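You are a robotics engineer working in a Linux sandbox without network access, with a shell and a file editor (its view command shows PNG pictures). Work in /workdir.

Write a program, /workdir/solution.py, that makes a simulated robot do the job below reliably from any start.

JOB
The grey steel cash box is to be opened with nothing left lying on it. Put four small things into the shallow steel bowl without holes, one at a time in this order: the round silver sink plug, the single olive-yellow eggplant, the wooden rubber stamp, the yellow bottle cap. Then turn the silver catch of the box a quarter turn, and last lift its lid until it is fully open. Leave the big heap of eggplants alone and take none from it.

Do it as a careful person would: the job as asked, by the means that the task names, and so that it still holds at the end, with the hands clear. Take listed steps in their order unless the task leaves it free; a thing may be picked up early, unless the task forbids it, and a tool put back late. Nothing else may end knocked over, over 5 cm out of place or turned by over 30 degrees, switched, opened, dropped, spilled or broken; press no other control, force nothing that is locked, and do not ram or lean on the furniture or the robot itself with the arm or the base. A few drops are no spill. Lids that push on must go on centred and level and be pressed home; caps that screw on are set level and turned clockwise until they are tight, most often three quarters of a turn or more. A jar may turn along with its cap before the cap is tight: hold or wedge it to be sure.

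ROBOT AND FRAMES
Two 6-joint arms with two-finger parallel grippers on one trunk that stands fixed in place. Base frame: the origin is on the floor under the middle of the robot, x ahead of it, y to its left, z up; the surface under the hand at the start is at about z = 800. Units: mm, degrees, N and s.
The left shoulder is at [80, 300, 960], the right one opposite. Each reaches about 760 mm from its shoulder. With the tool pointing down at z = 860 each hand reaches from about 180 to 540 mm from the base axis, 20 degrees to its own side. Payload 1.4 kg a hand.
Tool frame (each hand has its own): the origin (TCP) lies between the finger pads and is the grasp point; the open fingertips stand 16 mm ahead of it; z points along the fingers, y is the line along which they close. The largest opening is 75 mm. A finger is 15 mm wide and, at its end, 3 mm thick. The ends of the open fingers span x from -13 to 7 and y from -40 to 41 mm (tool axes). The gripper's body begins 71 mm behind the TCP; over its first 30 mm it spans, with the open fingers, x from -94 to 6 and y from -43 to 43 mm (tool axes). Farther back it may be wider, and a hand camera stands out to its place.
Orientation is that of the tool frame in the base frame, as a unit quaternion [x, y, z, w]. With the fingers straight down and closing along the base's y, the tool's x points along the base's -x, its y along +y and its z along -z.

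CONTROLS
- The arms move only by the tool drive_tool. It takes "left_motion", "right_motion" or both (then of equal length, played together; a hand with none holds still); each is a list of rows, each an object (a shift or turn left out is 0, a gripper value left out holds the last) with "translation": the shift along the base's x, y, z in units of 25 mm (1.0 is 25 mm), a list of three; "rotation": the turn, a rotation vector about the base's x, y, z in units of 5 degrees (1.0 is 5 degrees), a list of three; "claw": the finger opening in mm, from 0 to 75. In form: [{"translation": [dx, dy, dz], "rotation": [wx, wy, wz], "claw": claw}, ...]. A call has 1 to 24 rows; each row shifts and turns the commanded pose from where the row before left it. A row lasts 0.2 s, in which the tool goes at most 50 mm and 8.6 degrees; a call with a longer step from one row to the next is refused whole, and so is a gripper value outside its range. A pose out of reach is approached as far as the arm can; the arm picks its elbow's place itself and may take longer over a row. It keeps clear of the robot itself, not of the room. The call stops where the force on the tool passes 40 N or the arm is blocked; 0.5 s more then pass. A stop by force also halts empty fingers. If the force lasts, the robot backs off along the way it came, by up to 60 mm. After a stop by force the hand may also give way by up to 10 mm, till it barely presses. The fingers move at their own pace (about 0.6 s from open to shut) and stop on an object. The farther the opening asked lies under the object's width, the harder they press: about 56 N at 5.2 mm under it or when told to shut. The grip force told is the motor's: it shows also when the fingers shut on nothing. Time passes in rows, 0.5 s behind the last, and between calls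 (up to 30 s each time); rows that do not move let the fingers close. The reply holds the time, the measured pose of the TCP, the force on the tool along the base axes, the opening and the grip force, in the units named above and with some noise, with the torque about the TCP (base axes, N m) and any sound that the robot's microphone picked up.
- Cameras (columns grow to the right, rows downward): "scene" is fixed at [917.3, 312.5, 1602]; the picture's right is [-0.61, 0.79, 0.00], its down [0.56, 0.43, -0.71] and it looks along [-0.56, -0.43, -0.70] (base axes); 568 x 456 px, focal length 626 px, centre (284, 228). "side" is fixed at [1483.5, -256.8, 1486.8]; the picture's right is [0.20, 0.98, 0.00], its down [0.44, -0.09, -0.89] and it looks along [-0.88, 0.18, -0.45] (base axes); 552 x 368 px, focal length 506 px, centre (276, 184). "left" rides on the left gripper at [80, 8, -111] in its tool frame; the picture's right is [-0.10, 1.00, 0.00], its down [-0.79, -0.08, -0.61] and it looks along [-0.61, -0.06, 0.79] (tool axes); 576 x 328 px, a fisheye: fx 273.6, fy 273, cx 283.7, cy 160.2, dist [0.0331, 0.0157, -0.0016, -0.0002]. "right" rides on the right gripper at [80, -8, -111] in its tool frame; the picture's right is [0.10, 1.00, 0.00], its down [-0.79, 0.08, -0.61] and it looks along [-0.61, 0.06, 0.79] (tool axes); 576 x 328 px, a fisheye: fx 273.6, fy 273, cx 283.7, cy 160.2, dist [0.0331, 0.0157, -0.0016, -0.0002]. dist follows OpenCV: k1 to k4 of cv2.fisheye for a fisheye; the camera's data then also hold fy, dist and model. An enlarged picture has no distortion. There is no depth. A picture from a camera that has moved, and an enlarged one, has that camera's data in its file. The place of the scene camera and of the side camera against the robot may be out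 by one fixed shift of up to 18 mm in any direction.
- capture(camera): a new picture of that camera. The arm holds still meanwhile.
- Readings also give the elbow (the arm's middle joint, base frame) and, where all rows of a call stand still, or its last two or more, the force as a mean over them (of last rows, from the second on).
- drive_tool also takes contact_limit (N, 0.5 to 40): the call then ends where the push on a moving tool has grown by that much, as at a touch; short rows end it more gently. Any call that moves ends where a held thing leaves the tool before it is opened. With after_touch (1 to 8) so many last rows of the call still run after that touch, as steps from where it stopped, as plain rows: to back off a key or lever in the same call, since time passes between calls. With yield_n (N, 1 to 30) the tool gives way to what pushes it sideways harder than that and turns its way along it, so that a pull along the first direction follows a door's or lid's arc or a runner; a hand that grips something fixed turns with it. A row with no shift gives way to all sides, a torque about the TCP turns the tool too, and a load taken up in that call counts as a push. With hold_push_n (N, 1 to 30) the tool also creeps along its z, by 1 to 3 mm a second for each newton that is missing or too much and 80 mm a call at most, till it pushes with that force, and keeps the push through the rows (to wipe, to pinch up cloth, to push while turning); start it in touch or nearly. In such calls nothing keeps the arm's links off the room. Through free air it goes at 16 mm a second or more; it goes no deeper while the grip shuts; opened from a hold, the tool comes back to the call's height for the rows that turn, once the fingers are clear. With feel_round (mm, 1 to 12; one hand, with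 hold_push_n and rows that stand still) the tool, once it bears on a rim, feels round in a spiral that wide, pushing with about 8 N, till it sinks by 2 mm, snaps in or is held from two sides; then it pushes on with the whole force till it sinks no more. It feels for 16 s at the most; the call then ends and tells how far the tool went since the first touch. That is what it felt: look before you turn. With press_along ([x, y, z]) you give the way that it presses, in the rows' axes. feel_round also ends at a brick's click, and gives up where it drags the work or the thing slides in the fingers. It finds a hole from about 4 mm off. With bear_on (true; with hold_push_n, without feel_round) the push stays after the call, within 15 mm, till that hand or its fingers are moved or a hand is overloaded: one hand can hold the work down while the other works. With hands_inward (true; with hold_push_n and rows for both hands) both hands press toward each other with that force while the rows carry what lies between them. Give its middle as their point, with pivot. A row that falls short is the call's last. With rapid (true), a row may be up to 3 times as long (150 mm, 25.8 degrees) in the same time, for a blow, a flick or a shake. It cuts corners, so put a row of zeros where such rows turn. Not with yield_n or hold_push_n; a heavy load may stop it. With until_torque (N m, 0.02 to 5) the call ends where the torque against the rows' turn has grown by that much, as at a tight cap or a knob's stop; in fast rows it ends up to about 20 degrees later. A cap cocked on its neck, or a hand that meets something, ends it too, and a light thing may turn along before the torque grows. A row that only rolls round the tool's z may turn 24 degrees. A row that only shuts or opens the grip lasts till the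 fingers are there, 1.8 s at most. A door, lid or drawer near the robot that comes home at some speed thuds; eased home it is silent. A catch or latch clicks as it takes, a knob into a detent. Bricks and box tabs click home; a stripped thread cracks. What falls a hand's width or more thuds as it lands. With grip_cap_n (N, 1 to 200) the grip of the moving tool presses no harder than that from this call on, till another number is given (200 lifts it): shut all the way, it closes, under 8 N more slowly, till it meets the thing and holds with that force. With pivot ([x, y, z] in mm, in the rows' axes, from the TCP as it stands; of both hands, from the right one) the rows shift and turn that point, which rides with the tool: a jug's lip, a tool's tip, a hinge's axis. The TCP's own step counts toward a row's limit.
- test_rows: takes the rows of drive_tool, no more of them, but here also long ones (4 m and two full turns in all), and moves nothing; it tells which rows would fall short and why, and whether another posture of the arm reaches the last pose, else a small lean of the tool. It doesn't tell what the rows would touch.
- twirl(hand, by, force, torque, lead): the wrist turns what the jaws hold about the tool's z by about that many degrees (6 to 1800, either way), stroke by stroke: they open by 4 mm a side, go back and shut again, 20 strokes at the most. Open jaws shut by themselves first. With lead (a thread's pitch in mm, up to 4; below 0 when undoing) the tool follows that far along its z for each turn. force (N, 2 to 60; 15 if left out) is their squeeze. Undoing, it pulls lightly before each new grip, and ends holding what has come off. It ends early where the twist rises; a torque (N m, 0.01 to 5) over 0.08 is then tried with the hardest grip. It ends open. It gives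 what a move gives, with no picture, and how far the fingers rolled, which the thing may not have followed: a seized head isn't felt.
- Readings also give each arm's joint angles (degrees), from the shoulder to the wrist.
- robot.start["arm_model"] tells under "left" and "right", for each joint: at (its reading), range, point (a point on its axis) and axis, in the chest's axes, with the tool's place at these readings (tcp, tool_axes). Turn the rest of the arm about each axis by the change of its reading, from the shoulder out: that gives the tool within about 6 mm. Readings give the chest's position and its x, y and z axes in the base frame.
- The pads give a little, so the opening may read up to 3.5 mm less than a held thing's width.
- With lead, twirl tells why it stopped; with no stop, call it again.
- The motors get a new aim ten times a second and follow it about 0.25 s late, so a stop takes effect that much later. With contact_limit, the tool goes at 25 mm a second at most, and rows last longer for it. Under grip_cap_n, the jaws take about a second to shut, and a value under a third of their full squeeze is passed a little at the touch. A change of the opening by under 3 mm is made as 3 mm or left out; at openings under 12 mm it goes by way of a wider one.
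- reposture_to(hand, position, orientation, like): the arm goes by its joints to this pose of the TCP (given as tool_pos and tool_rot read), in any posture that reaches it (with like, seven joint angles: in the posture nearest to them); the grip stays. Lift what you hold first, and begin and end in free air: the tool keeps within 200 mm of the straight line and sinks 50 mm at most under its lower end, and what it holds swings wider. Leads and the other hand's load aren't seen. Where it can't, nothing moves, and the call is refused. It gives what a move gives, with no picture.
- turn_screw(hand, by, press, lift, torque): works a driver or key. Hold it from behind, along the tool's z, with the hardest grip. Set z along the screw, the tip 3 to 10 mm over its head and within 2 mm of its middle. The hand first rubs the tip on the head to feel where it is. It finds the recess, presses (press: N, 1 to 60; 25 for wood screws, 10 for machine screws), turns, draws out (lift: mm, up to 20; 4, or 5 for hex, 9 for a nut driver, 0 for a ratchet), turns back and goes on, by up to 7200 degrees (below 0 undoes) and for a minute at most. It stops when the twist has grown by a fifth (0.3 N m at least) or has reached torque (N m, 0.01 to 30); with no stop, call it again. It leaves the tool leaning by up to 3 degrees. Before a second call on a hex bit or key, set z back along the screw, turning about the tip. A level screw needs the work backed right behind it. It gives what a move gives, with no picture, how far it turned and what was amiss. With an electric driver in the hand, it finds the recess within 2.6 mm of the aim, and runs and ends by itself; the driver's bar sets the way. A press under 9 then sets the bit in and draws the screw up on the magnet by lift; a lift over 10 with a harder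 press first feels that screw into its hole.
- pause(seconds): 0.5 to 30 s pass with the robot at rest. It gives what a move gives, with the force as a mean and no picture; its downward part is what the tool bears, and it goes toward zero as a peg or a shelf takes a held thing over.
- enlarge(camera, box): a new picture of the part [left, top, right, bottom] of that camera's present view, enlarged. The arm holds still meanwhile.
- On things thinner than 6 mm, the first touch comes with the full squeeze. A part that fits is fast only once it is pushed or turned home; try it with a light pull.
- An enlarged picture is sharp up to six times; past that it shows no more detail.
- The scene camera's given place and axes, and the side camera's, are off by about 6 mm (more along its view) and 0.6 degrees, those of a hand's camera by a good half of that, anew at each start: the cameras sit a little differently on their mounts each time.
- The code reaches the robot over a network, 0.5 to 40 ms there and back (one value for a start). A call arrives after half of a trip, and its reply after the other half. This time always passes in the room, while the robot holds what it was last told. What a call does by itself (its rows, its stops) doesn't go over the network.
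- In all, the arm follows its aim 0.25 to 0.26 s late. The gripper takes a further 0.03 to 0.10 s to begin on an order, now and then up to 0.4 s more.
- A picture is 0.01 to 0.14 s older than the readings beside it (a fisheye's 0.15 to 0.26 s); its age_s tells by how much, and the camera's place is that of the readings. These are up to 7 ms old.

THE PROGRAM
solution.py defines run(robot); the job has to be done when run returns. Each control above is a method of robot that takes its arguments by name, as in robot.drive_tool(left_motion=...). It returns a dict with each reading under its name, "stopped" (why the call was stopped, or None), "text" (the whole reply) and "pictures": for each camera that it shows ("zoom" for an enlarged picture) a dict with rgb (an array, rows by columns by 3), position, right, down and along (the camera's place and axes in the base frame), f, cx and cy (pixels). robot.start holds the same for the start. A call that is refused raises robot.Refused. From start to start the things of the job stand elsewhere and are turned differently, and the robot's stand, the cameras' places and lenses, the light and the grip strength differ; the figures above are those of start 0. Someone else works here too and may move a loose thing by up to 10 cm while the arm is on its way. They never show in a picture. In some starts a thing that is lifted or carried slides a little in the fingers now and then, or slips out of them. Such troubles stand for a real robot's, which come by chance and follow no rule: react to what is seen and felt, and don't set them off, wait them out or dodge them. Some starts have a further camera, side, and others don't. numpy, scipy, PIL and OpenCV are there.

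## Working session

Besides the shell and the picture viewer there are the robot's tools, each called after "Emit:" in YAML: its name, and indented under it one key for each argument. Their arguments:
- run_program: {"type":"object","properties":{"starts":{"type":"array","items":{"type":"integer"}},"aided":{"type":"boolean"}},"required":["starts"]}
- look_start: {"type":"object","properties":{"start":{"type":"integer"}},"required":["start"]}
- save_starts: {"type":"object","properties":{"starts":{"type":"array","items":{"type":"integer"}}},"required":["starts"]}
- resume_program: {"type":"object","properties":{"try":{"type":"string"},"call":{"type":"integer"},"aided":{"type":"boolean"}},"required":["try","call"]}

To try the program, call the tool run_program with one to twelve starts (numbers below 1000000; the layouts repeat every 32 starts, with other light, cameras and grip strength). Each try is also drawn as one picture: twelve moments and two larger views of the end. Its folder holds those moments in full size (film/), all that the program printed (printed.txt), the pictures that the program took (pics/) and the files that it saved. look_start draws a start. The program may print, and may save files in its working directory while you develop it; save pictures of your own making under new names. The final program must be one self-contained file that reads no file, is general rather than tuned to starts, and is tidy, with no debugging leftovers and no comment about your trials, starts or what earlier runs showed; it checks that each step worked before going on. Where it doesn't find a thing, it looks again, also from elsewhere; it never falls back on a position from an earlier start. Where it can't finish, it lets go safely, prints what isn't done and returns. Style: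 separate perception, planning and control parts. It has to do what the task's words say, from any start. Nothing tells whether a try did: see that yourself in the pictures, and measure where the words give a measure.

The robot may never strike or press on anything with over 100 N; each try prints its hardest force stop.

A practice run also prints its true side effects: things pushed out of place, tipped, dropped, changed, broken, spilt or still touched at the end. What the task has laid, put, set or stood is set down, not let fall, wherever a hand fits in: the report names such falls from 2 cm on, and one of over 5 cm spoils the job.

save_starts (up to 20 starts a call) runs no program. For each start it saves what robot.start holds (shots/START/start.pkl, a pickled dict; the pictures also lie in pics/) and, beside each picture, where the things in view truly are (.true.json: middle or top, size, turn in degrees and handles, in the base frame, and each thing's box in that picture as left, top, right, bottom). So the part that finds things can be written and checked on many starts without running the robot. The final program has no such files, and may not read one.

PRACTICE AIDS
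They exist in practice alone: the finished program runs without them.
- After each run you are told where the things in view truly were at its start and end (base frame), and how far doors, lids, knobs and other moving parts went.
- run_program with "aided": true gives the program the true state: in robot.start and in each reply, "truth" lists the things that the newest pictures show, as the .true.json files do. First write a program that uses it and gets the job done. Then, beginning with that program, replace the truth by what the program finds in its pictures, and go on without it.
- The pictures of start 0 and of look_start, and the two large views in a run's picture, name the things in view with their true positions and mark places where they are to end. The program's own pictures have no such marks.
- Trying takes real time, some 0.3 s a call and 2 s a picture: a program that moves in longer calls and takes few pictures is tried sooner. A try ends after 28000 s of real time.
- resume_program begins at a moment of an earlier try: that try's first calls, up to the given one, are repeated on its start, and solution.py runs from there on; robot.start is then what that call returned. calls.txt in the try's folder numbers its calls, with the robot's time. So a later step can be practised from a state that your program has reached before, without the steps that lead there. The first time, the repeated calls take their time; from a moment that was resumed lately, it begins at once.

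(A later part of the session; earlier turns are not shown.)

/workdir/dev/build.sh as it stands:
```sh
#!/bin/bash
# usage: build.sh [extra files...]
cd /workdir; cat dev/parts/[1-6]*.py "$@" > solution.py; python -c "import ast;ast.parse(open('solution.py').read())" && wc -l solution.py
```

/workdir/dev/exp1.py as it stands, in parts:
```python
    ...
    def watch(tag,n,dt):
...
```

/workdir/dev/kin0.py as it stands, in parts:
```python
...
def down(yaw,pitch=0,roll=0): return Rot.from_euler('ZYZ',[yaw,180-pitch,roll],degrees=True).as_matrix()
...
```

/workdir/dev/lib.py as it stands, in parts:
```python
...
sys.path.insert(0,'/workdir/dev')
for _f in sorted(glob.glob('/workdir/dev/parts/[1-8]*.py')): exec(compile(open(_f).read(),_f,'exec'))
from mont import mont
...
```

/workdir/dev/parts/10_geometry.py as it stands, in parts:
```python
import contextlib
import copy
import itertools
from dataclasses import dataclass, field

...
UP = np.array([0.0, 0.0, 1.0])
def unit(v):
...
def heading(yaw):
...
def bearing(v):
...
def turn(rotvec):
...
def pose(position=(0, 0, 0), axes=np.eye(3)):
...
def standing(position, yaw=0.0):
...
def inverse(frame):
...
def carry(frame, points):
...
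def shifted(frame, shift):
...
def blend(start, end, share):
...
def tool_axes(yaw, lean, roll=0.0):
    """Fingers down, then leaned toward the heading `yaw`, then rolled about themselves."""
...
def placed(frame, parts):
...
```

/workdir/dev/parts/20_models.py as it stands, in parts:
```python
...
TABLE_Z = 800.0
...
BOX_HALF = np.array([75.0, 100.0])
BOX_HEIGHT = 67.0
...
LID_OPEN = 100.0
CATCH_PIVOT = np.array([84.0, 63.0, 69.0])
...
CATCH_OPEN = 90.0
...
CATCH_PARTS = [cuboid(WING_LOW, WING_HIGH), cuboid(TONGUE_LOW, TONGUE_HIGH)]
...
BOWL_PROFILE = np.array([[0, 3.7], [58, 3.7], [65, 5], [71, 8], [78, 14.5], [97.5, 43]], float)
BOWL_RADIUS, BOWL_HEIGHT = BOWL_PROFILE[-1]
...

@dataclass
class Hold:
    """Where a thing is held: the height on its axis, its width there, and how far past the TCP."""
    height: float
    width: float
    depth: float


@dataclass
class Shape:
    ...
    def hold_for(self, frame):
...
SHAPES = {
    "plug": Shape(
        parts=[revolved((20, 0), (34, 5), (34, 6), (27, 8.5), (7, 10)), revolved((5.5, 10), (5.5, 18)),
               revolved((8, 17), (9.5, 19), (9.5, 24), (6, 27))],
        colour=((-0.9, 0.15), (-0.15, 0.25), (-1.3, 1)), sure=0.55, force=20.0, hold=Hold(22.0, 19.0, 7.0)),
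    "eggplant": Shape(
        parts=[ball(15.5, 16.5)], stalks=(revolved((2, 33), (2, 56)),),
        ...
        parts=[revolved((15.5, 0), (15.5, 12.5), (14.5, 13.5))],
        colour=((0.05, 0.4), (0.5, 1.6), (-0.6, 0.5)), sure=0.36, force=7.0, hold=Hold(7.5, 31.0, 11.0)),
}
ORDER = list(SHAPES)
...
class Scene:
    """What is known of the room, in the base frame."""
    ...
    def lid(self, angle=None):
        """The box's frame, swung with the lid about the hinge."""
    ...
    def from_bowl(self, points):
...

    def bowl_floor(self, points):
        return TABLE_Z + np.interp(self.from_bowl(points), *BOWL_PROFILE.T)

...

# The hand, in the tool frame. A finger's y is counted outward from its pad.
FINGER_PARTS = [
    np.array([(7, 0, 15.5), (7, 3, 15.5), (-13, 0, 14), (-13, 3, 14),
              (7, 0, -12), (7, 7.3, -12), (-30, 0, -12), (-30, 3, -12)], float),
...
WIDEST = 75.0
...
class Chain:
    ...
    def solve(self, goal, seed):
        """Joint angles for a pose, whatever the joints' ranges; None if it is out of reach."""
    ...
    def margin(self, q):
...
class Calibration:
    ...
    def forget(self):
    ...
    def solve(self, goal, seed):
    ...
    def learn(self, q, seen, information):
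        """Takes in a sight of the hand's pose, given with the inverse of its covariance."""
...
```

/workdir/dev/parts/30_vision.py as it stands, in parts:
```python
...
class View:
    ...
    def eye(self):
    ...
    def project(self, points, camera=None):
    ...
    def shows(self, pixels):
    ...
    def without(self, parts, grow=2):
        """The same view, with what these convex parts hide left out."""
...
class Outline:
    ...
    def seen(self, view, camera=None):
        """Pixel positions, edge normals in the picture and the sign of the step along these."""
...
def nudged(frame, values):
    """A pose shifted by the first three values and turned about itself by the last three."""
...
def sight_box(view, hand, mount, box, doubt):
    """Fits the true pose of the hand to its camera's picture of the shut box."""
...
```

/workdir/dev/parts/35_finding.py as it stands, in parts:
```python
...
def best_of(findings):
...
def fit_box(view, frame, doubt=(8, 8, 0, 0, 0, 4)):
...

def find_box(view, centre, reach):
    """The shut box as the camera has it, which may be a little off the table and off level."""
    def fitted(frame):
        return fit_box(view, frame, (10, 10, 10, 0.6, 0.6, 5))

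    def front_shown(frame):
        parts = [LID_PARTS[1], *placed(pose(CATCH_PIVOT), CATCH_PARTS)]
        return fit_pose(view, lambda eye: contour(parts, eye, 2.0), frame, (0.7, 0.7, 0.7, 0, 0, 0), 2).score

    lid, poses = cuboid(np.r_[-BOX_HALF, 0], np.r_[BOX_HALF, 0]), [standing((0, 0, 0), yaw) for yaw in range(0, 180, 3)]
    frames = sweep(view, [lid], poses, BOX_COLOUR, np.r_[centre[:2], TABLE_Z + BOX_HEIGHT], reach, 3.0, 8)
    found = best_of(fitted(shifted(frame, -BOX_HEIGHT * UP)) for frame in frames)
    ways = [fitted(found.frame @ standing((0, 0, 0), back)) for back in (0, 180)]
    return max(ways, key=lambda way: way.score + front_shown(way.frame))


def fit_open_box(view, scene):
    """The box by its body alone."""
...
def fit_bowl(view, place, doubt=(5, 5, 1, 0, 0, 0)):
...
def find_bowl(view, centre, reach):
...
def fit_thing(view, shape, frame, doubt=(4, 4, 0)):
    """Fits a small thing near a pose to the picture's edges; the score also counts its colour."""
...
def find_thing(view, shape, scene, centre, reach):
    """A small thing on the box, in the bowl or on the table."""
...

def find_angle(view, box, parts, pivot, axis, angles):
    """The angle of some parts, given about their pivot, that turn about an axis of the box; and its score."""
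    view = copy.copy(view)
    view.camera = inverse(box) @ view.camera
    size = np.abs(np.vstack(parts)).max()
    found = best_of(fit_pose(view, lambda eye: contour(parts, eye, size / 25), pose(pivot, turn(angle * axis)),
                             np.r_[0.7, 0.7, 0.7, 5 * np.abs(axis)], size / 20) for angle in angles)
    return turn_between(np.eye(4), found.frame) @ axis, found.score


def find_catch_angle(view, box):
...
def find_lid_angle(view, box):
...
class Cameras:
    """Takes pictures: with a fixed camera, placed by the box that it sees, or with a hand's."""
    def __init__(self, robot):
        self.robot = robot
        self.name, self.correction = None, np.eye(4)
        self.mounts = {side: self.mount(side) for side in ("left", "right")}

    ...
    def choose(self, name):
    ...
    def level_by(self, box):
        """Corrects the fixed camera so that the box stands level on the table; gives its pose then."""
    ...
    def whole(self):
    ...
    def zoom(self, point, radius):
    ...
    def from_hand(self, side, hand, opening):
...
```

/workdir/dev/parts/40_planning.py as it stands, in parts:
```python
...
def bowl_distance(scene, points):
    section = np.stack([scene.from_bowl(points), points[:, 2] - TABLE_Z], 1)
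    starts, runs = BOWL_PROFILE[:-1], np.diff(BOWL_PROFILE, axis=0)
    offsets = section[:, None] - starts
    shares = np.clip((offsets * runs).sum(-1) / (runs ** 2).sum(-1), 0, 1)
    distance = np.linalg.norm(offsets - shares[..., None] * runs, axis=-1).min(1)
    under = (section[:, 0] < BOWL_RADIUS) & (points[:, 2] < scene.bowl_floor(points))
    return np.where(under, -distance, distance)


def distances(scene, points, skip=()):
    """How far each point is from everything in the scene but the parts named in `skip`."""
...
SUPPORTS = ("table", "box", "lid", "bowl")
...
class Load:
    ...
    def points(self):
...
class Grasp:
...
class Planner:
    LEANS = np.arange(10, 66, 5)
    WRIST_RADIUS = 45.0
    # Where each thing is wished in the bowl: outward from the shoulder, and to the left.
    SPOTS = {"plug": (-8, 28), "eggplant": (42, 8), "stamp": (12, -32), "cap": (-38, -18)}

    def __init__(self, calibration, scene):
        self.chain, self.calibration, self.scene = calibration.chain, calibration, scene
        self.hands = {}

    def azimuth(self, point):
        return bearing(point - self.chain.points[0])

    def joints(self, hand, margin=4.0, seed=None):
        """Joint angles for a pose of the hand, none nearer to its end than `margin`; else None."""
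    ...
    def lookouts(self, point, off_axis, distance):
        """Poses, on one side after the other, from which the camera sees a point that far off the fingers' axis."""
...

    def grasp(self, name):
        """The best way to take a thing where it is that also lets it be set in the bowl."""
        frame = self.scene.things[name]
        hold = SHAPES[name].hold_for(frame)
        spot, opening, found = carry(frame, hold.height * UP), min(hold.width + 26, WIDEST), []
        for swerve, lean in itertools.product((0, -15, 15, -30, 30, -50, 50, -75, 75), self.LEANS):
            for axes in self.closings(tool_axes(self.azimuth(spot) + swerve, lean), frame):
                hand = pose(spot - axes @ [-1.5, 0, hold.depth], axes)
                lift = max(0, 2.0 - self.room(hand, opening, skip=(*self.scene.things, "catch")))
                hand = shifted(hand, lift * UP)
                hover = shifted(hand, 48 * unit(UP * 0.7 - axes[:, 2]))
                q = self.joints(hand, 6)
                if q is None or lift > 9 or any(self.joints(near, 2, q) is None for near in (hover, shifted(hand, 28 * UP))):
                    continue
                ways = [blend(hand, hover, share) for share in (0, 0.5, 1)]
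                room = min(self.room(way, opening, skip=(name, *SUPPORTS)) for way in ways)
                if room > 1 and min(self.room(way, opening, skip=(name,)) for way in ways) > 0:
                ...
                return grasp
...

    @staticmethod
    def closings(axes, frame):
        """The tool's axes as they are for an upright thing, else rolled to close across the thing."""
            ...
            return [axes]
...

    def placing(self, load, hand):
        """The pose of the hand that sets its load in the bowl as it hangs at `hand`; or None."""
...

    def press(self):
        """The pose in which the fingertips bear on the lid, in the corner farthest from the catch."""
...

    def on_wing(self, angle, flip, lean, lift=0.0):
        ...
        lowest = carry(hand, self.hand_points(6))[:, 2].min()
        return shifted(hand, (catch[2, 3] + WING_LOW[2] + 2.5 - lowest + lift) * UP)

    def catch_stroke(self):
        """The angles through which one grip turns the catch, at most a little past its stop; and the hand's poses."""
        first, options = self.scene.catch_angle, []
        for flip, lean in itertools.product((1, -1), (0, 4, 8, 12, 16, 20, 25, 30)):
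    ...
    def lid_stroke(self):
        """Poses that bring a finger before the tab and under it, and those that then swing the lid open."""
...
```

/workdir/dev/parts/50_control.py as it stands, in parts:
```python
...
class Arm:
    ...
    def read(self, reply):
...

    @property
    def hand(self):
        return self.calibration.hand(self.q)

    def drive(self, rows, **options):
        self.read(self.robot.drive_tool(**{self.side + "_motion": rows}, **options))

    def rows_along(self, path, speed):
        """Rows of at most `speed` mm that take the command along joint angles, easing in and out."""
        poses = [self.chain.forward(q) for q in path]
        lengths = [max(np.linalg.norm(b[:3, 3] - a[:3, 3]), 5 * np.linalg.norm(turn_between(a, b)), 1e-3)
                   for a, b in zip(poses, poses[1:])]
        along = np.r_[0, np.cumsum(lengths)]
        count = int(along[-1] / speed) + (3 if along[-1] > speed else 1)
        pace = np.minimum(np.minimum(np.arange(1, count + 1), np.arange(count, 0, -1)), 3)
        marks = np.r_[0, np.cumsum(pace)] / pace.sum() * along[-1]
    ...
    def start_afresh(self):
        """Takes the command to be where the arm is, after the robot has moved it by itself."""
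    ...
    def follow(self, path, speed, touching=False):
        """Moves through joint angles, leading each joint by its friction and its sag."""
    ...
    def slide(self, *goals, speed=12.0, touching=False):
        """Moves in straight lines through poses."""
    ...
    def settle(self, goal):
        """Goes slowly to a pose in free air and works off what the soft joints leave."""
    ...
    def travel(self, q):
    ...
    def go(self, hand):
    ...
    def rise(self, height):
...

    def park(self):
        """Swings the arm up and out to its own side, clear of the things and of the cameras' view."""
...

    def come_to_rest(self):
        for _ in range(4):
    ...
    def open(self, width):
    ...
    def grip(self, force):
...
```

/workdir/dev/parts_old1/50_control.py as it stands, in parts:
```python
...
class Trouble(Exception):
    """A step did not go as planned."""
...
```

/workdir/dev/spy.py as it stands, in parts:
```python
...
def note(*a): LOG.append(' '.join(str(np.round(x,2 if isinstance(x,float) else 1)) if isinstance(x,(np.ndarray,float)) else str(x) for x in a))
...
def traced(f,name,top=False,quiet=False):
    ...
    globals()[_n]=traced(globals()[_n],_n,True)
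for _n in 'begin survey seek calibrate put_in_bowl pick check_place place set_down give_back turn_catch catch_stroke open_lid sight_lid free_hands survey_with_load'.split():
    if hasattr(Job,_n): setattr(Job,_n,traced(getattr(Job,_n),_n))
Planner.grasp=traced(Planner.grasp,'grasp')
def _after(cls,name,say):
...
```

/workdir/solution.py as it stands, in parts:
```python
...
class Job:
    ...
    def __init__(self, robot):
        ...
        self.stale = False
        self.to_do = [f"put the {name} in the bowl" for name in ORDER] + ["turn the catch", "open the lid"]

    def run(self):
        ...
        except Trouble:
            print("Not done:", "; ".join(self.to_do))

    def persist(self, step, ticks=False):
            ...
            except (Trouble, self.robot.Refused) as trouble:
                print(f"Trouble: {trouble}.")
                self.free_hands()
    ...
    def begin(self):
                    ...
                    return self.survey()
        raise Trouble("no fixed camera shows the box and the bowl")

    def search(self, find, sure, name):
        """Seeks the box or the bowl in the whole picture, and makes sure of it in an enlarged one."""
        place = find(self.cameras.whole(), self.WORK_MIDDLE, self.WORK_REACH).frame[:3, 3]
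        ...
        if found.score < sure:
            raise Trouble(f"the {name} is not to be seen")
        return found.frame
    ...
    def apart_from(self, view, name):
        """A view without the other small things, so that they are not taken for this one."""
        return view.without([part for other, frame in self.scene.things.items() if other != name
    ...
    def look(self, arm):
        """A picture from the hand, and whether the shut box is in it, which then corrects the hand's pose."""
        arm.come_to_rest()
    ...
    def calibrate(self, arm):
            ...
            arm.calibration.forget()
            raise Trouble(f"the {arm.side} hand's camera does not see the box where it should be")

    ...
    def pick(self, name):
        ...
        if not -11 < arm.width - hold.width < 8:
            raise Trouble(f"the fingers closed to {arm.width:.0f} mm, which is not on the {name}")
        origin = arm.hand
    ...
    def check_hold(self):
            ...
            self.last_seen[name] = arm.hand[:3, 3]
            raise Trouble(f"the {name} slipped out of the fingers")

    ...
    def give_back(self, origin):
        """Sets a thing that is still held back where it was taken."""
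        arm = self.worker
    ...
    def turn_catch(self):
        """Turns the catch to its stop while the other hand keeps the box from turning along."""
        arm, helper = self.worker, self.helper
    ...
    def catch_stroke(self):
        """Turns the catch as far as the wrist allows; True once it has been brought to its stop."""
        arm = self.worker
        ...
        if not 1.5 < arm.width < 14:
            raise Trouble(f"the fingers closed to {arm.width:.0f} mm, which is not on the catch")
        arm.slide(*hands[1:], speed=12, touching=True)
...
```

```bash
cd /workdir; python - <<'EOF'
def sub(path,old,new):
    s=open(path).read();assert s.count(old)==1,(path,old[:60],s.count(old));open(path,'w').write(s.replace(old,new))
def between(path,a,b,new):
    s=open(path).read();i=s.index(a);j=s.index(b,i);open(path,'w').write(s[:i]+new+s[j:])
M='dev/parts/20_models.py';P='dev/parts/40_planning.py';C='dev/parts/50_control.py'
sub(M,"(-0.6, 0.5)), sure=0.36, force=7.0","(-0.6, 0.5)), sure=0.3, force=7.0")
between(M,"    def bowl_floor(self, points):","\n\n# The hand, in the tool frame",'''    def in_bowl(self, points):
        return self.from_bowl(points) < BOWL_RADIUS

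    def floor(self, points):
        """The height of what lies under each point."""
        on_box = (np.abs(carry(inverse(self.box), points)[..., :2]) < BOX_HALF).all(-1)
        return TABLE_Z + np.where(on_box, BOX_HEIGHT, np.interp(self.from_bowl(points), *BOWL_PROFILE.T, right=0))

    def bowl_holds(self, name):
        return name in self.things and self.in_bowl(carry(self.things[name], SHAPES[name].points.mean(0)))

    def move_bowl(self, place):
        """Gives the bowl a new place, and shifts what is in it along."""
        place = np.r_[place[:2], TABLE_Z]
        for name in list(filter(self.bowl_holds, self.things)):
            self.things[name] = shifted(self.things[name], place - self.bowl)
        self.bowl = place
''')
sub(P,"under = (section[:, 0] < BOWL_RADIUS) & (points[:, 2] < scene.bowl_floor(points))","under = (section[:, 0] < BOWL_RADIUS) & (section[:, 1] < np.interp(section[:, 0], *BOWL_PROFILE.T))")
between(P,"@dataclass\nclass Load:","    @property",'''@dataclass
class Load:
    """A thing in the hand: its pose in the tool frame, the fingers' opening on it, the hand's pose as it took it."""
    name: str
    frame: np.ndarray
    width: float
    origin: np.ndarray

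''')
sub(P,'''    # Where each thing is wished in the bowl: outward from the shoulder, and to the left.
''','''    RELEASE = 16.0      # How far the fingers open to let go.
    # Where each thing is wished in the bowl: outward from the shoulder, and to the left.
''')
between(P,"    def grasp(self, name):","    @staticmethod",'''    def grasp(self, name, target):
        """The best way to take a thing where it is that also lets it be set down round `target`; or None."""
        frame, azimuth = self.scene.things[name], self.azimuth(target)
        hold = SHAPES[name].hold_for(frame)
        spot, opening, found = carry(frame, hold.height * UP), min(hold.width + 26, WIDEST), []
        near_side = target - 35 * heading(azimuth) + (hold.height + 55) * UP
        leans = [lean for lean in self.LEANS if self.joints(pose(near_side, tool_axes(azimuth, lean))) is not None]
        for swerve, lean in itertools.product((0, -15, 15, -30, 30, -50, 50, -75, 75), leans):
            for axes in self.closings(tool_axes(self.azimuth(spot) + swerve, lean), frame):
                hand = pose(spot - axes @ [-1.5, 0, hold.depth], axes)
                lift = max(0, 2.0 - self.room(hand, opening, skip=(*self.scene.things, "catch")))
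                hand = shifted(hand, lift * UP)
                hover = shifted(hand, 48 * unit(UP * 0.7 - axes[:, 2]))
                q = self.joints(hand, 6)
                if q is None or lift > 9 or any(self.joints(near, 2, q) is None for near in (hover, shifted(hand, 28 * UP))):
                    continue
                ways = [blend(hand, hover, share) for share in (0, 0.5, 1)]
                room = min(self.room(way, opening, skip=(name, *SUPPORTS)) for way in ways)
                if room > 1 and min(self.room(way, opening, skip=(name,)) for way in ways) > 0:
                    cost = lean + 0.3 * abs(swerve) + 4 * max(0, 12 - room) + 1.2 * max(0, 16 - self.chain.margin(q))
                    found.append(Grasp(hand, hover, opening, cost + 2 * max(0, lift - 4)))
        for grasp in sorted(found, key=lambda grasp: grasp.cost)[:15]:
            if self.placing(Load(name, inverse(grasp.hand) @ frame, hold.width, grasp.hand), target) is not None:
                return grasp
        return None

''')
between(P,"    def placing(self, load, hand):","    def press(self):",'''    def placing(self, load, target):
        """The pose of the hand that sets its load down round `target`, as upright as it was taken; or None."""
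        scene, azimuth, opening, options = self.scene, self.azimuth(target), load.width + self.RELEASE, []
        wish = target + scene.in_bowl(target) * turn(azimuth * UP) @ np.r_[self.SPOTS[load.name], 0]
        steps = np.arange(-54, 55, 6)
        spots = target + np.array([(x, y, 0) for x in steps for y in steps if np.hypot(x, y) < 56])
        others = (load.name, *SUPPORTS)
        for swerve in (0, -20, 20, -40, 40, -65, 65):
            axes = turn((azimuth + swerve - bearing(load.origin[:3, 2])) * UP) @ load.origin[:3, :3]
            hanging = load.points @ axes.T
            for spot in spots:
                place = spot - hanging.mean(0)
                place[2] += (scene.floor(hanging + place) - (hanging + place)[:, 2]).max()
                crowding = max(0, 9 - distances(scene, (hanging + place)[::2], skip=others).min())
                perched = (hanging + place)[:, 2].min() - scene.floor(target)
                cost = 0.3 * np.linalg.norm(spot - wish) + 0.1 * abs(swerve) + 3 * crowding + 2.5 * perched
                options.append((cost, pose(place, axes)))
        best = (np.inf, None)
        for cost, lowest in sorted(options, key=lambda option: option[0])[:400]:
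            if cost >= best[0]:
                break
            for lift in range(0, 17, 2):
                goal = shifted(lowest, lift * UP)
                if (distances(scene, carry(goal, load.points), skip=others).min() > -1
                        and self.room(goal, opening, skip=(load.name,)) > 0):
                    q = self.joints(goal, 5)
                    if q is not None and self.joints(shifted(goal, 45 * UP), 2, q) is not None:
                        cost += 2 * lift + 3 * max(0, 10 - self.room(goal, opening, skip=others))
                        best = min(best, (cost, goal), key=lambda option: option[0])
                    break
        return best[1]

''')
sub(P,"WING_LOW[2] + 2.5 - lowest","WING_LOW[2] + 4.0 - lowest")
between(C,"    def park(self):","    def come_to_rest",'''    @property
    def parked(self):
        return self.parking is not None and np.abs(self.q - self.parking).max() < 5

    def park(self):
        """Swings the arm up and out to its own side, clear of the things and of the cameras' view."""
        if self.parking is None:
            self.slide(shifted(self.hand, [-40, 0, 90]), speed=25)
            outward = np.sign(self.chain.points[0, 1] * self.chain.axes[0, 2])
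            self.parking = self.q + [45 * outward, 0, 0, 0, 0, 0]
            self.follow([self.parking], 35)
        elif not self.parked:
            self.travel(self.parking)

''')
EOF
cat > dev/parts/60_job.py <<'EOF'


# ======================================================================================
# Control, part 2: looking. The arms carry their cameras about, and the scene is kept true.
# ======================================================================================

class Watch:
    WORK_MIDDLE, WORK_REACH = np.array([480.0, -50.0, TABLE_Z]), 340.0
    BOX_SURE, BOWL_SURE = 0.6, 0.5

    def __init__(self, robot, scene, arms):
        self.scene, self.arms, self.cameras = scene, arms, Cameras(robot)
        self.last_seen, self.doubted = {}, {}

    def park(self):
        for arm in self.arms:
            arm.park()

    def survey(self):
        """Brings the scene up to date with the arms out of the way; what has left its place is sought."""
        scene = self.scene
        self.park()
        if scene.lid_angle > 0:
            self.measure_lid()
        if scene.lid_angle > 0:
            return
        views, lost = self.locate(), {}
        for name, frame in list(scene.things.items()):
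            found = best_of(fit_thing(self.apart_from(view, name), SHAPES[name], frame) for view in views)
            if found.score > SHAPES[name].sure + 0.08:
                scene.things[name] = found.frame
            else:
                lost[name] = scene.bowl_holds(name), scene.things.pop(name)
                self.last_seen[name] = frame[:3, 3]
        for name in ("stamp", "cap", "eggplant", "plug"):
            in_bowl, frame = lost.get(name, (False, None))
            if name not in scene.things and not self.seek(name, everywhere=not in_bowl) and in_bowl:
                scene.things[name] = frame      # It lies under the others.

    def locate(self):
        """Finds the box and the bowl where they were, else anew; gives enlarged pictures of both."""
        scene = self.scene
        if scene.bowl is not None:
            views = self.close_ups()
            box, bowl = fit_box(views[0], scene.box), fit_bowl(views[1], scene.bowl)
            if box.score > self.BOX_SURE and bowl.score > self.BOWL_SURE:
                scene.box = box.frame
                scene.move_bowl(bowl.frame[:3, 3])
                return views
        for name in self.cameras.fixed:
            self.cameras.choose(name)
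            box = self.search(find_box)
            if box.score > self.BOX_SURE:
                scene.box = self.cameras.level_by(box.frame)
                for arm in self.arms:
                    arm.calibration.forget()
                bowl = self.search(find_bowl)
                if bowl.score > self.BOWL_SURE:
                    scene.move_bowl(bowl.frame[:3, 3])
                    return self.close_ups()
        raise Trouble("no fixed camera shows the box and the bowl")

    def close_ups(self):
        return self.cameras.zoom(self.scene.box[:3, 3] + 50 * UP, 150), self.cameras.zoom(self.scene.bowl + 25 * UP, 130)

    def search(self, find):
        """Seeks the box or the bowl in the whole picture, and makes sure of it in an enlarged one."""
        place = find(self.cameras.whole(), self.WORK_MIDDLE, self.WORK_REACH).frame[:3, 3]
        return find(self.cameras.zoom(place + 40 * UP, 150), place, 30)

    def measure_lid(self):
        view = self.cameras.zoom(self.scene.box[:3, 3] + 100 * UP, 200)
        body = fit_open_box(view, self.scene)
        if body.score > 0.4:
            self.scene.box = body.frame
        angle, _ = find_lid_angle(view, self.scene.box)
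        self.scene.lid_angle = angle if angle > 5 else 0.0

    def apart_from(self, view, name):
        """A view without the other small things, so that they are not taken for this one."""
        return view.without([part for other, frame in self.scene.things.items() if other != name
                             for part in placed(frame, SHAPES[other].parts)])

    def seek(self, name, everywhere):
        """Looks for a thing round its last place, or round the box; then, if asked, all over the table."""
        last = self.last_seen.get(name, self.scene.box[:3, 3])
        tiles = sorted((self.WORK_MIDDLE + (x, y, 0) for x in (-110, 110) for y in (-230, 0, 230)),
                       key=lambda tile: np.linalg.norm(tile - last))
        for centres in [[last], tiles] if everywhere else [[last]]:
            for view, centre in self.views_of(centres):
                found = find_thing(self.apart_from(view, name), SHAPES[name], self.scene, centre, 130)
                if found.score > SHAPES[name].sure:
                    self.scene.things[name] = found.frame
                    return True
        return False

    def views_of(self, centres):
        """Pictures of some places: from the fixed camera, and then from above with the nearer hand's."""
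        self.park()
        for centre in centres:
            yield self.cameras.zoom(np.r_[centre[:2], TABLE_Z + 40], 170), centre
        for centre in centres:
            arm, other = sorted(self.arms, key=lambda arm: np.linalg.norm(arm.chain.points[0] - centre))
            other.park()
            self.calibrate(arm)
            for hand in itertools.islice(arm.plan.lookouts(np.r_[centre[:2], self.scene.floor(centre)], 19, 270), 2):
                arm.go(hand)
                yield self.look(arm)[0], centre

    def look(self, arm):
        """A picture from the hand, and whether the shut box is in it, which then corrects the hand's pose."""
        arm.come_to_rest()
        view, mount = self.cameras.from_hand(arm.side, arm.hand, arm.width), self.cameras.mounts[arm.side]
        doubt = arm.calibration.doubt(arm.q)
        fit = sight_box(view, arm.hand, mount, self.scene.box, doubt)
        sighted = fit.hits > 25 and fit.share > 0.45 and fit.values @ np.linalg.solve(doubt, fit.values) < 60
        if sighted:
            arm.calibration.learn(arm.q, nudged(arm.hand, fit.values), fit.information)
            view.camera = arm.hand @ mount
        return view, sighted

    def calibrate(self, arm):
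        """Opens the hand, and shows the box to its camera till it is known where the hand truly is."""
        if arm.width < WIDEST - 2:
            arm.open(WIDEST)
        for hand in arm.plan.lookouts(carry(self.scene.box, BOX_HEIGHT * UP), 36, 275):
            if arm.calibration.sights >= 2:
                break
            arm.go(hand)
            self.look(arm)
        if arm.calibration.sights < 2:
            arm.calibration.forget()
            raise Trouble(f"the {arm.side} hand's camera does not see the box where it should be")

    def doubt(self, name, place):
        """Asks for a new survey, unless one has already borne out this place."""
        if np.linalg.norm(self.doubted.get(name, np.inf) - place) > 5:
            self.doubted[name] = place
            raise Trouble(f"the {name} is not seen where it was")

    def check_box(self, arm):
        view, sighted = self.look(arm)
        if not sighted:
            self.doubt("box", self.scene.box[:3, 3])
        return view

    def check_things(self, arm, name):
        """Makes sure that a thing and its neighbours are in their places; gives how far it lies off its own."""
        view, offset = self.look(arm)[0], np.zeros(3)
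        for each, frame in self.scene.things.items():
            shape, part = SHAPES[each], self.apart_from(view, each)
            in_sight = part.shows(part.project(carry(frame, shape.points))).mean() > 0.7
            if each == name or in_sight and not self.scene.bowl_holds(each):
                found = fit_thing(part, shape, frame, (4, 4, 1.5))
                if found.score < 0.65 * shape.sure:
                    self.doubt(each, frame[:3, 3])
                elif each == name:
                    middle = shape.hold_for(frame).height * UP
                    offset = least_shift(carry(frame, middle), view.eye, carry(found.frame, middle))
        return offset

    def check_bowl(self, arm):
        """Over the bowl: how far it lies off its place, and how far the load has slid down in the fingers."""
        shape, hanging, bowl = SHAPES[arm.load.name], arm.hand @ arm.load.frame, self.scene.bowl
        view = self.cameras.from_hand(arm.side, arm.hand, arm.width)
        held = fit_thing(view, shape, hanging, (1, 1, 6))
        slid = np.clip(hanging[2, 3] - held.frame[2, 3], 0, 20) if held.score > 0.65 * shape.sure else 0.0
        view = view.without(placed(hanging, shape.parts), 6)
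        found = fit_bowl(view, bowl, (6, 6, 4, 1, 1, 0))
        if found.score < self.BOWL_SURE:
            found = fit_bowl(view, find_bowl(view, bowl, 140).frame[:3, 3], (6, 6, 4, 1, 1, 0))
        if found.score < self.BOWL_SURE:
            self.doubt("bowl", bowl)
            return np.zeros(3), slid
        return np.clip(found.frame[:3, 3] - bowl, (-200, -200, -5), (200, 200, 8)), slid

    def check_catch(self, arm):
        angle, score = find_catch_angle(self.check_box(arm), self.scene.box)
        if score < 0.4:
            raise Trouble("the catch is not seen where it was")
        self.scene.catch_angle = min(angle, CATCH_OPEN)


# ======================================================================================
# Control, part 3: the job. Before each step a survey tells what is still to be done.
# ======================================================================================

class Job:
    TRIES = 7
    LID_STEP = "open the lid"

    def __init__(self, robot):
        self.scene, self.troubles = Scene(), (Trouble, robot.Refused)
        self.arms = self.worker, self.helper = [Arm(robot, side, self.scene) for side in ("right", "left")]
        self.watch = Watch(robot, self.scene, self.arms)
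        self.catch_at_stop = False

    def steps_left(self):
        steps = {f"put the {name} in the bowl": functools.partial(self.put_in_bowl, name)
                 for name in ORDER if not self.scene.bowl_holds(name)}
        if not self.catch_at_stop:
            steps["turn the catch"] = self.turn_catch
        if self.scene.lid_angle < LID_OPEN - 3:
            steps["open the lid"] = self.open_lid
        return steps

    def run(self):
        tries = collections.Counter()
        while self.steps_left() and tries[next(iter(self.steps_left()))] < self.TRIES:
            title, step = next(iter(self.steps_left().items()))
            tries[title] += 1
            self.attempt(step)
            self.attempt(self.watch.survey)
        print("Not done: " + "; ".join(self.steps_left()) if self.steps_left() else "The job is done.")

    def attempt(self, action):
        """Runs an action; after a trouble, sets back what is still held, lets go and rises clear."""
        try:
            action()
            return True
        except self.troubles as trouble:
            print(f"Trouble: {trouble}.")
        for arm in self.arms:
            if not arm.parked:
                with contextlib.suppress(*self.troubles):
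                    self.give_back(arm)
                with contextlib.suppress(*self.troubles):
                    arm.load = None
                    arm.open(arm.width + arm.plan.RELEASE)
                    arm.rise(30)
        return False

    # ---- The four small things -------------------------------------------------------

    def put_in_bowl(self, name):
        """Moves a thing to the bowl; one that can't go there at once is first set on the box."""
        if name not in self.scene.things:
            raise Trouble(f"the {name} is not to be seen")
        bowl, box = self.scene.bowl, self.scene.box[:3, 3]
        for arm, other, target in ((*self.arms, bowl), (*self.arms[::-1], box), (*self.arms, box)):
            other.park()
            self.watch.calibrate(arm)
            grasp = arm.plan.grasp(name, target)
            if grasp:
                self.pick(arm, name, grasp)
                return self.place(arm, target)
        raise Trouble(f"no hand has a way to take the {name}")

    def pick(self, arm, name, grasp):
        shape, frame = SHAPES[name], self.scene.things[name]
        arm.go(grasp.hover)
        offset = self.watch.check_things(arm, name)
        hand = shifted(grasp.hand, offset)
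        arm.open(grasp.opening)
        arm.slide(blend(hand, shifted(grasp.hover, offset), 0.25))
        arm.settle(hand)
        arm.grip(shape.force)
        if not -11 < arm.width - shape.hold_for(frame).width < 8:
            raise Trouble(f"the fingers closed to {arm.width:.0f} mm, which is not on the {name}")
        arm.load = Load(name, inverse(arm.hand) @ shifted(self.scene.things.pop(name), offset), arm.width, arm.hand)
        arm.slide(shifted(arm.hand, 28 * UP))

    def check_hold(self, arm):
        if arm.width < arm.load.width / 2:
            name, arm.load = arm.load.name, None
            self.watch.last_seen[name] = arm.hand[:3, 3]
            raise Trouble(f"the {name} slipped out of the fingers")

    def place(self, arm, target):
        """Carries the load to its target, follows the bowl if that has been moved, and sets the load down."""
        for _ in range(3):
            self.check_hold(arm)
            goal = arm.plan.placing(arm.load, target)
            if goal is None:
                break
            arm.go(shifted(goal, 45 * UP))
            arm.come_to_rest()
            self.check_hold(arm)
            offset, slid = self.watch.check_bowl(arm) if self.scene.in_bowl(target) else (np.zeros(3), 0)
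            if np.linalg.norm(offset[:2]) < 12:
                return self.set_down(arm, shifted(goal, offset + slid * UP))
            self.scene.move_bowl(target + offset)
            target = self.scene.bowl
        raise Trouble(f"there is no way to set the {arm.load.name} down")

    def set_down(self, arm, goal):
        load = arm.load
        arm.settle(shifted(goal, 12 * UP))
        arm.slide(shifted(goal, 2 * UP), speed=6, touching=True)
        self.check_hold(arm)
        arm.load, self.scene.things[load.name] = None, goal @ load.frame
        arm.open(arm.width + arm.plan.RELEASE)
        arm.slide(shifted(arm.hand, 42 * unit(1.5 * UP - goal[:3, 2])))

    def give_back(self, arm):
        """Sets a thing that is still held back where it was taken."""
        if arm.load:
            arm.come_to_rest()
            self.check_hold(arm)
            arm.go(shifted(arm.load.origin, 28 * UP))
            self.set_down(arm, arm.load.origin)

    # ---- The catch and the lid -------------------------------------------------------

    def turn_catch(self):
        """Turns the catch to its stop while the other hand keeps the box from turning along."""
        helper = self.helper
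        self.watch.calibrate(self.worker)
        self.worker.park()
        self.watch.calibrate(helper)
        press = helper.plan.press()
        helper.go(shifted(press, 35 * UP))
        self.watch.check_box(helper)
        helper.open(20)
        helper.settle(shifted(press, 15 * UP))
        helper.drive([{}] * 16, hold_push_n=18, bear_on=True, press_along=[0, 0, -1])
        helper.start_afresh()
        try:
            lookout = shifted(self.worker.plan.catch_stroke(0.0)[1][0], 25 * UP)
            self.worker.go(lookout)
            self.watch.check_catch(self.worker)
            self.catch_at_stop = any(self.catch_stroke(lookout) for _ in range(3))
        finally:
            helper.slide(shifted(helper.hand, 45 * UP), touching=True)

    def catch_stroke(self, lookout):
        """Turns the catch as far as the wrist allows; True once it has been brought to its stop."""
        arm = self.worker
        angles, hands = arm.plan.catch_stroke(self.scene.catch_angle)
        arm.go(shifted(hands[0], 25 * UP))
        if self.scene.catch_angle > 10:
            self.watch.look(arm)
        arm.open(24)
        arm.slide(shifted(hands[0], 10 * UP))
        arm.settle(hands[0])
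        arm.grip(30)
        if not 1.5 < arm.width < 14:
            raise Trouble(f"the fingers closed to {arm.width:.0f} mm, which is not on the catch")
        arm.slide(*hands[1:], speed=12, touching=True)
        self.scene.catch_angle = min(angles[-1], CATCH_OPEN)
        arm.open(26)
        arm.slide(shifted(arm.hand, 14 * UP))
        arm.rise(15)
        arm.open(WIDEST)
        arm.go(lookout)
        self.watch.check_catch(arm)
        return angles[-1] > CATCH_OPEN + 4 and self.scene.catch_angle > CATCH_OPEN - 5

    def open_lid(self):
        """Swings the lid up to its stop with one finger under its tab."""
        arm, shut = self.worker, self.scene.lid_angle == 0
        if shut:
            self.watch.calibrate(arm)
        arm.open(WIDEST)
        approach, swing = arm.plan.lid_stroke()
        arm.go(approach[0])
        if shut:
            self.watch.check_box(arm)
        arm.slide(approach[1])
        arm.settle(approach[2])
        try:
            arm.slide(*swing, speed=9, touching=True)
        finally:
            self.scene.lid_angle = LID_OPEN
            arm.slide(shifted(arm.hand, -60 * arm.hand[:3, 2]))


def run(robot):
    Job(robot).run()
EOF
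```

```text
(no output)
```

```bash
cd /workdir; cat > dev/ed.py <<'EOF'
def sub(path,old,new):
    s=open(path).read();assert s.count(old)==1,(path,old[:60],s.count(old));open(path,'w').write(s.replace(old,new))
def between(path,a,b,new):
    s=open(path).read();i=s.index(a);j=s.index(b,i);open(path,'w').write(s[:i]+new+s[j:])
G,M,V,F,P,C,J=['/workdir/dev/parts/'+n for n in '10_geometry.py 20_models.py 30_vision.py 35_finding.py 40_planning.py 50_control.py 60_job.py'.split()]
EOF
python - <<'EOF'
exec(open('/workdir/dev/ed.py').read())
sub(G,"import contextlib\nimport copy\nimport itertools\n",'''"""Clears the cash box into the bowl, turns its catch and opens its lid.

Perception fits the outlines of known shapes to the pictures: a fixed camera tells where things
are, and each hand's camera, by the box that it sees, where that hand truly is. Planning picks
poses and ways that keep clear of the scene. Control drives the soft arms through them, and
surveys the table before each step, so that what was moved or has slipped is found again.
"""

import collections
import contextlib
import copy
import functools
import itertools
''')
between(J,"    def run(self):\n        tries","    def attempt",'''    def run(self):
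        tries, steps = collections.Counter(), self.steps_left()
        while any(self.attempt(self.watch.survey) for _ in range(3)):
            steps = self.steps_left()
            title = next(iter(steps), None)
            if title is None or tries[title] == self.TRIES:
                break
            tries[title] += 1
            self.attempt(steps[title])
        print("Not done: " + "; ".join(steps) + "." if steps else "The job is done.")

''')
sub(J,'    LID_STEP = "open the lid"\n','')
sub(J,"# It lies under the others.\n","# It lies under the others.\n        self.park()\n")
sub(J,"box = self.search(find_box)","box = self.search(functools.partial(find_box, catch_angle=scene.catch_angle))")
sub(F,"def find_box(view, centre, reach):","def find_box(view, centre, reach, catch_angle):")
sub(F,"placed(pose(CATCH_PIVOT), CATCH_PARTS)","placed(standing(CATCH_PIVOT, catch_angle), CATCH_PARTS)")
sub(F,"def find_angle(view,",'''def least_shift(point, eye, seen):
    """The shift, level rather than up or down, that brings a point onto the line of sight to where it is seen."""
    sight, shift = unit(seen - eye), seen - point
    weighted = sight * [1, 1, 2.5]
    return shift - sight * (shift @ weighted) / (sight @ weighted)


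def find_angle(view,''')
sub(F,"        self.name, self.correction = None, np.eye(4)\n","        self.fixed = [name for name in (\"scene\", \"side\") if name in robot.start[\"pictures\"]]\n        self.name, self.correction = None, np.eye(4)\n")
sub(P,"    def catch_stroke(self):","    def catch_stroke(self, first):")
sub(P,"first, options = self.scene.catch_angle, []","options = []")
S='/workdir/dev/spy.py'
between(S,"for _n in 'begin survey","Planner.grasp=",'''for _n in 'survey seek calibrate put_in_bowl pick check_things check_bowl place set_down give_back turn_catch catch_stroke open_lid measure_lid'.split():
    for _c in (Job,Watch):
        if hasattr(_c,_n): setattr(_c,_n,traced(getattr(_c,_n),_n))
_print=print
def print(*a): note('>>>',*a);_print(*a)
''')
sub('/workdir/dev/stats.py',"pick (\\w+)","pick \\w+ (\\w+)")
sub('/workdir/dev/stats.py',"check_place \\[","check_things \\[")
EOF
cat > dev/f_drop.py <<'EOF'

def faults(job,spy):
    """each thing is let slip once, at a random moment of its carry"""
    rng=np.random.default_rng(int(abs(spy.start['right_tool_pos'][0]*1000+spy.start['left_tool_pos'][1]*77)))
    done=set();real=spy.r
    def hook(n,kw):
        a=job.worker
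        if n=='drive_tool' and a.load and a.load.name not in done and len(kw.get('right_motion',[]))>11 and a.load.name in DROP:
            done.add(a.load.name);rows=[dict(r) for r in kw['right_motion']];k=int(rng.integers(1,len(rows)-5))
            note('!!! drop',a.load.name,'row',k,'of',len(rows))
            rows[k]['claw']=a.load.width+12
            for r in rows[k+2:]: r['claw']=0.0
            return dict(kw,right_motion=rows)
    spy.hook=hook
DROP=ORDER
EOF
dev/build.sh dev/spy.py dev/f_drop.py; python -m pyflakes solution.py 2>/dev/null | head
```

```text
1785 solution.py
```

Emit:
run_program:
  starts: [3,4,5,6]
  aided: true

```text
start 3: the program ran to its end; ended at 677 s after 391 calls; force stops 0; side effects: none; picture: runs/015_start3/film.png
truly, at the start (base frame, mm): plug middle [497.0, -18.0, 880.0], turned -90.0 degrees; scale bowl middle [520.0, -232.0, 822.0], turned -89.0 degrees; eggplant middle [487.0, 96.0, 894.0], turned -121.0 degrees; rubber stamp middle [555.0, 52.0, 906.0], turned -120.0 degrees; lid middle [442.0, 46.0, 873.0], turned -90.0 degrees; cash box catch middle [507.0, -68.0, 873.0], turned to 0.0 degrees (shut 0.0, open 90.0); cash box lid middle [489.0, 28.0, 865.0], turned to -0.0 degrees (shut 0.0, open 100.0); cash box middle [487.0, 24.0, 834.0], turned -120.0 degrees
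truly, at the end (base frame, mm): plug middle [501.0, -91.0, 829.0], turned 109.0 degrees; scale bowl middle [433.0, -231.0, 822.0], turned -89.0 degrees; eggplant middle [728.0, 76.0, 810.0], turned -124.0 degrees; rubber stamp middle [556.0, 51.0, 906.0], turned -126.0 degrees; lid middle [442.0, 46.0, 873.0], turned -90.0 degrees; cash box catch middle [507.0, -68.0, 873.0], turned to 0.0 degrees (shut 0.0, open 90.0); cash box lid middle [489.0, 28.0, 865.0], turned to -0.0 degrees (shut 0.0, open 100.0)
truly, parts that move: cash box catch turns from 0 (shut) to 90 (open) degrees: 0 at the start, 0 to 0 on the way, 0 at the end; cash box lid turns from 0 (shut) to 100 (open) degrees: -0 at the start, -0 to -0 on the way, -0 at the end; top right drawer unit drawer slides from 0 (shut) to 393 (open) mm: 0 at the start, 0 to 0 on the way, 0 at the end
Trouble: the plug slipped out of the fingers.
Trouble: the plug is not to be seen.
Trouble: the plug is not seen where it was.
Trouble: the plug is not seen where it was.
Trouble: the plug is not seen where it was.
Trouble: the fingers closed to 0 mm, which is not on the plug.
Trouble: the eggplant slipped out of the fingers.
Trouble: the plug is not seen where it was.
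Not done: put the plug in the bowl; put the eggplant in the bowl; put the stamp in the bowl; put the cap in the bowl; turn the catch; open the lid.

start 4: the program ran to its end; ended at 316 s after 176 calls; force stops 0; side effects: sink drain plug was dropped, not set down; plug was let fall 10 cm into its place; picture: runs/015_start4/film.png
truly, at the start (base frame, mm): plug middle [447.0, 32.0, 880.0], turned -90.0 degrees; scale bowl middle [542.0, -191.0, 822.0], turned 11.0 degrees; eggplant middle [437.0, 146.0, 894.0], turned -121.0 degrees; rubber stamp middle [505.0, 102.0, 906.0], turned -120.0 degrees; lid middle [392.0, 96.0, 873.0], turned -90.0 degrees; cash box catch middle [457.0, -18.0, 873.0], turned to 0.0 degrees (shut 0.0, open 90.0); cash box lid middle [439.0, 78.0, 865.0], turned to -0.0 degrees (shut 0.0, open 100.0); cash box middle [437.0, 74.0, 834.0], turned -120.0 degrees; weathered board middle [798.0, -427.0, 808.0], turned -95.0 degrees; dotted cloth middle [581.0, -702.0, 837.0], its own corners [[446.0, -572.0, 801.0], [461.0, -817.0, 801.0], [708.0, -837.0, 801.0], [708.0, -560.0, 801.0]], 55% lying open
truly, at the end (base frame, mm): plug middle [467.0, -70.0, 817.0], turned -148.0 degrees; scale bowl middle [545.0, -199.0, 822.0], turned 11.0 degrees; eggplant middle [439.0, 108.0, 878.0], turned 145.0 degrees; rubber stamp middle [504.0, 102.0, 906.0], turned -121.0 degrees; lid middle [391.0, 97.0, 873.0], turned -90.0 degrees; cash box catch middle [455.0, -17.0, 873.0], turned to 0.0 degrees (shut 0.0, open 90.0); cash box lid middle [437.0, 78.0, 865.0], turned to -0.0 degrees (shut 0.0, open 100.0); dotted cloth middle [581.0, -702.0, 837.0], its own corners [[446.0, -572.0, 801.0], [461.0, -817.0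, 801.0], [708.0, -837.0, 801.0], [708.0, -560.0, 801.0]], 55% lying open
truly, parts that move: cash box catch turns from 0 (shut) to 90 (open) degrees: 0 at the start, 0 to 0 on the way, 0 at the end; cash box lid turns from 0 (shut) to 100 (open) degrees: -0 at the start, -0 to -0 on the way, -0 at the end
Trouble: the plug slipped out of the fingers.
Trouble: the fingers closed to 35 mm, which is not on the plug.
Trouble: the plug is not seen where it was.
Trouble: the fingers closed to 36 mm, which is not on the plug.
Trouble: the fingers closed to 34 mm, which is not on the plug.
Trouble: the plug is not seen where it was.
Trouble: the fingers closed to 37 mm, which is not on the plug.
Not done: put the plug in the bowl; put the eggplant in the bowl; put the stamp in the bowl; put the cap in the bowl; turn the catch; open the lid.

start 5: the program ran to its end; ended at 213 s after 126 calls; force stops 0; side effects: none; picture: runs/015_start5/film.png
truly, at the start (base frame, mm): plug middle [497.0, 32.0, 880.0], turned -90.0 degrees; scale bowl middle [589.0, -222.0, 822.0], turned -175.0 degrees; eggplant middle [487.0, 146.0, 894.0], turned -121.0 degrees; rubber stamp middle [555.0, 102.0, 906.0], turned -120.0 degrees; lid middle [442.0, 96.0, 873.0], turned -90.0 degrees; cash box catch middle [507.0, -18.0, 873.0], turned to 0.0 degrees (shut 0.0, open 90.0); cash box lid middle [489.0, 78.0, 865.0], turned to -0.0 degrees (shut 0.0, open 100.0); cash box middle [487.0, 74.0, 834.0], turned -120.0 degrees
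truly, at the end (base frame, mm): plug middle [576.0, -202.0, 817.0], turned -151.0 degrees; scale bowl middle [589.0, -222.0, 822.0], turned -175.0 degrees; eggplant middle [699.0, 2.0, 814.0], turned 165.0 degrees; rubber stamp middle [555.0, 102.0, 906.0], turned -120.0 degrees; lid middle [442.0, 96.0, 873.0], turned -90.0 degrees; cash box catch middle [507.0, -18.0, 873.0], turned to 0.0 degrees (shut 0.0, open 90.0); cash box lid middle [489.0, 78.0, 865.0], turned to -0.0 degrees (shut 0.0, open 100.0); dotted cloth middle [631.0, -702.0, 837.0], its own corners [[496.0, -572.0, 801.0], [511.0, -817.0, 801.0], [758.0, -837.0, 801.0], [758.0, -560.0, 801.0]], 55% lying open
truly, parts that move: cash box catch turns from 0 (shut) to 90 (open) degrees: 0 at the start, 0 to 0 on the way, 0 at the end; cash box lid turns from 0 (shut) to 100 (open) degrees: -0 at the start, -0 to -0 on the way, -0 at the end
Trouble: the plug slipped out of the fingers.
Trouble: the eggplant slipped out of the fingers.
Trouble: no hand has a way to take the eggplant.
Trouble: no hand has a way to take the eggplant.
Trouble: no hand has a way to take the eggplant.
Trouble: no hand has a way to take the eggplant.
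Trouble: no hand has a way to take the eggplant.
Trouble: no hand has a way to take the eggplant.
Not done: put the eggplant in the bowl; put the stamp in the bowl; put the cap in the bowl; turn the catch; open the lid.

start 6: the program ran to its end; ended at 716 s after 442 calls; force stops 0; side effects: sink drain plug was dropped, not set down; eggplant was dropped, not set down; plug was let fall 8 cm into its place; eggplant was let fall 17 cm into its place; picture: runs/015_start6/film.png
truly, at the start (base frame, mm): plug middle [497.0, 32.0, 880.0], turned -90.0 degrees; scale bowl middle [621.0, -222.0, 822.0], turned 15.0 degrees; eggplant middle [487.0, 146.0, 894.0], turned -121.0 degrees; rubber stamp middle [555.0, 102.0, 906.0], turned -120.0 degrees; lid middle [442.0, 96.0, 873.0], turned -90.0 degrees; cash box catch middle [507.0, -18.0, 873.0], turned to 0.0 degrees (shut 0.0, open 90.0); cash box lid middle [489.0, 78.0, 865.0], turned to -0.0 degrees (shut 0.0, open 100.0); cash box middle [487.0, 74.0, 834.0], turned -120.0 degrees
truly, at the end (base frame, mm): plug middle [609.0, -201.0, 817.0], turned -137.0 degrees; scale bowl middle [621.0, -222.0, 822.0], turned 15.0 degrees; eggplant middle [816.0, -66.0, 812.0], turned 11.0 degrees; rubber stamp middle [555.0, 102.0, 906.0], turned -120.0 degrees; lid middle [442.0, 96.0, 873.0], turned -90.0 degrees; cash box catch middle [507.0, -18.0, 873.0], turned to 0.0 degrees (shut 0.0, open 90.0); cash box lid middle [489.0, 78.0, 865.0], turned to -0.0 degrees (shut 0.0, open 100.0); dotted cloth middle [631.0, -702.0, 837.0], its own corners [[496.0, -572.0, 801.0], [511.0, -817.0, 801.0], [758.0, -837.0, 801.0], [758.0, -560.0, 801.0]], 55% lying open
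truly, parts that move: cash box catch turns from 0 (shut) to 90 (open) degrees: 0 at the start, 0 to 0 on the way, 0 at the end; cash box lid turns from 0 (shut) to 100 (open) degrees: -0 at the start, -0 to -0 on the way, -0 at the end
Trouble: the plug slipped out of the fingers.
Trouble: the eggplant slipped out of the fingers.
Trouble: the eggplant is not to be seen.
solution.py:731: RuntimeWarning: invalid value encountered in divide
  scores.append(cv2.matchTemplate(edges, kernel, cv2.TM_CCORR) / np.linalg.norm(kernel, axis=2).sum()
Trouble: the eggplant is not to be seen.
Trouble: the eggplant is not to be seen.
Trouble: the eggplant is not to be seen.
Trouble: the eggplant is not to be seen.
Trouble: the eggplant is not to be seen.
Not done: put the eggplant in the bowl; put the stamp in the bowl; put the cap in the bowl; turn the catch; open the lid.
```

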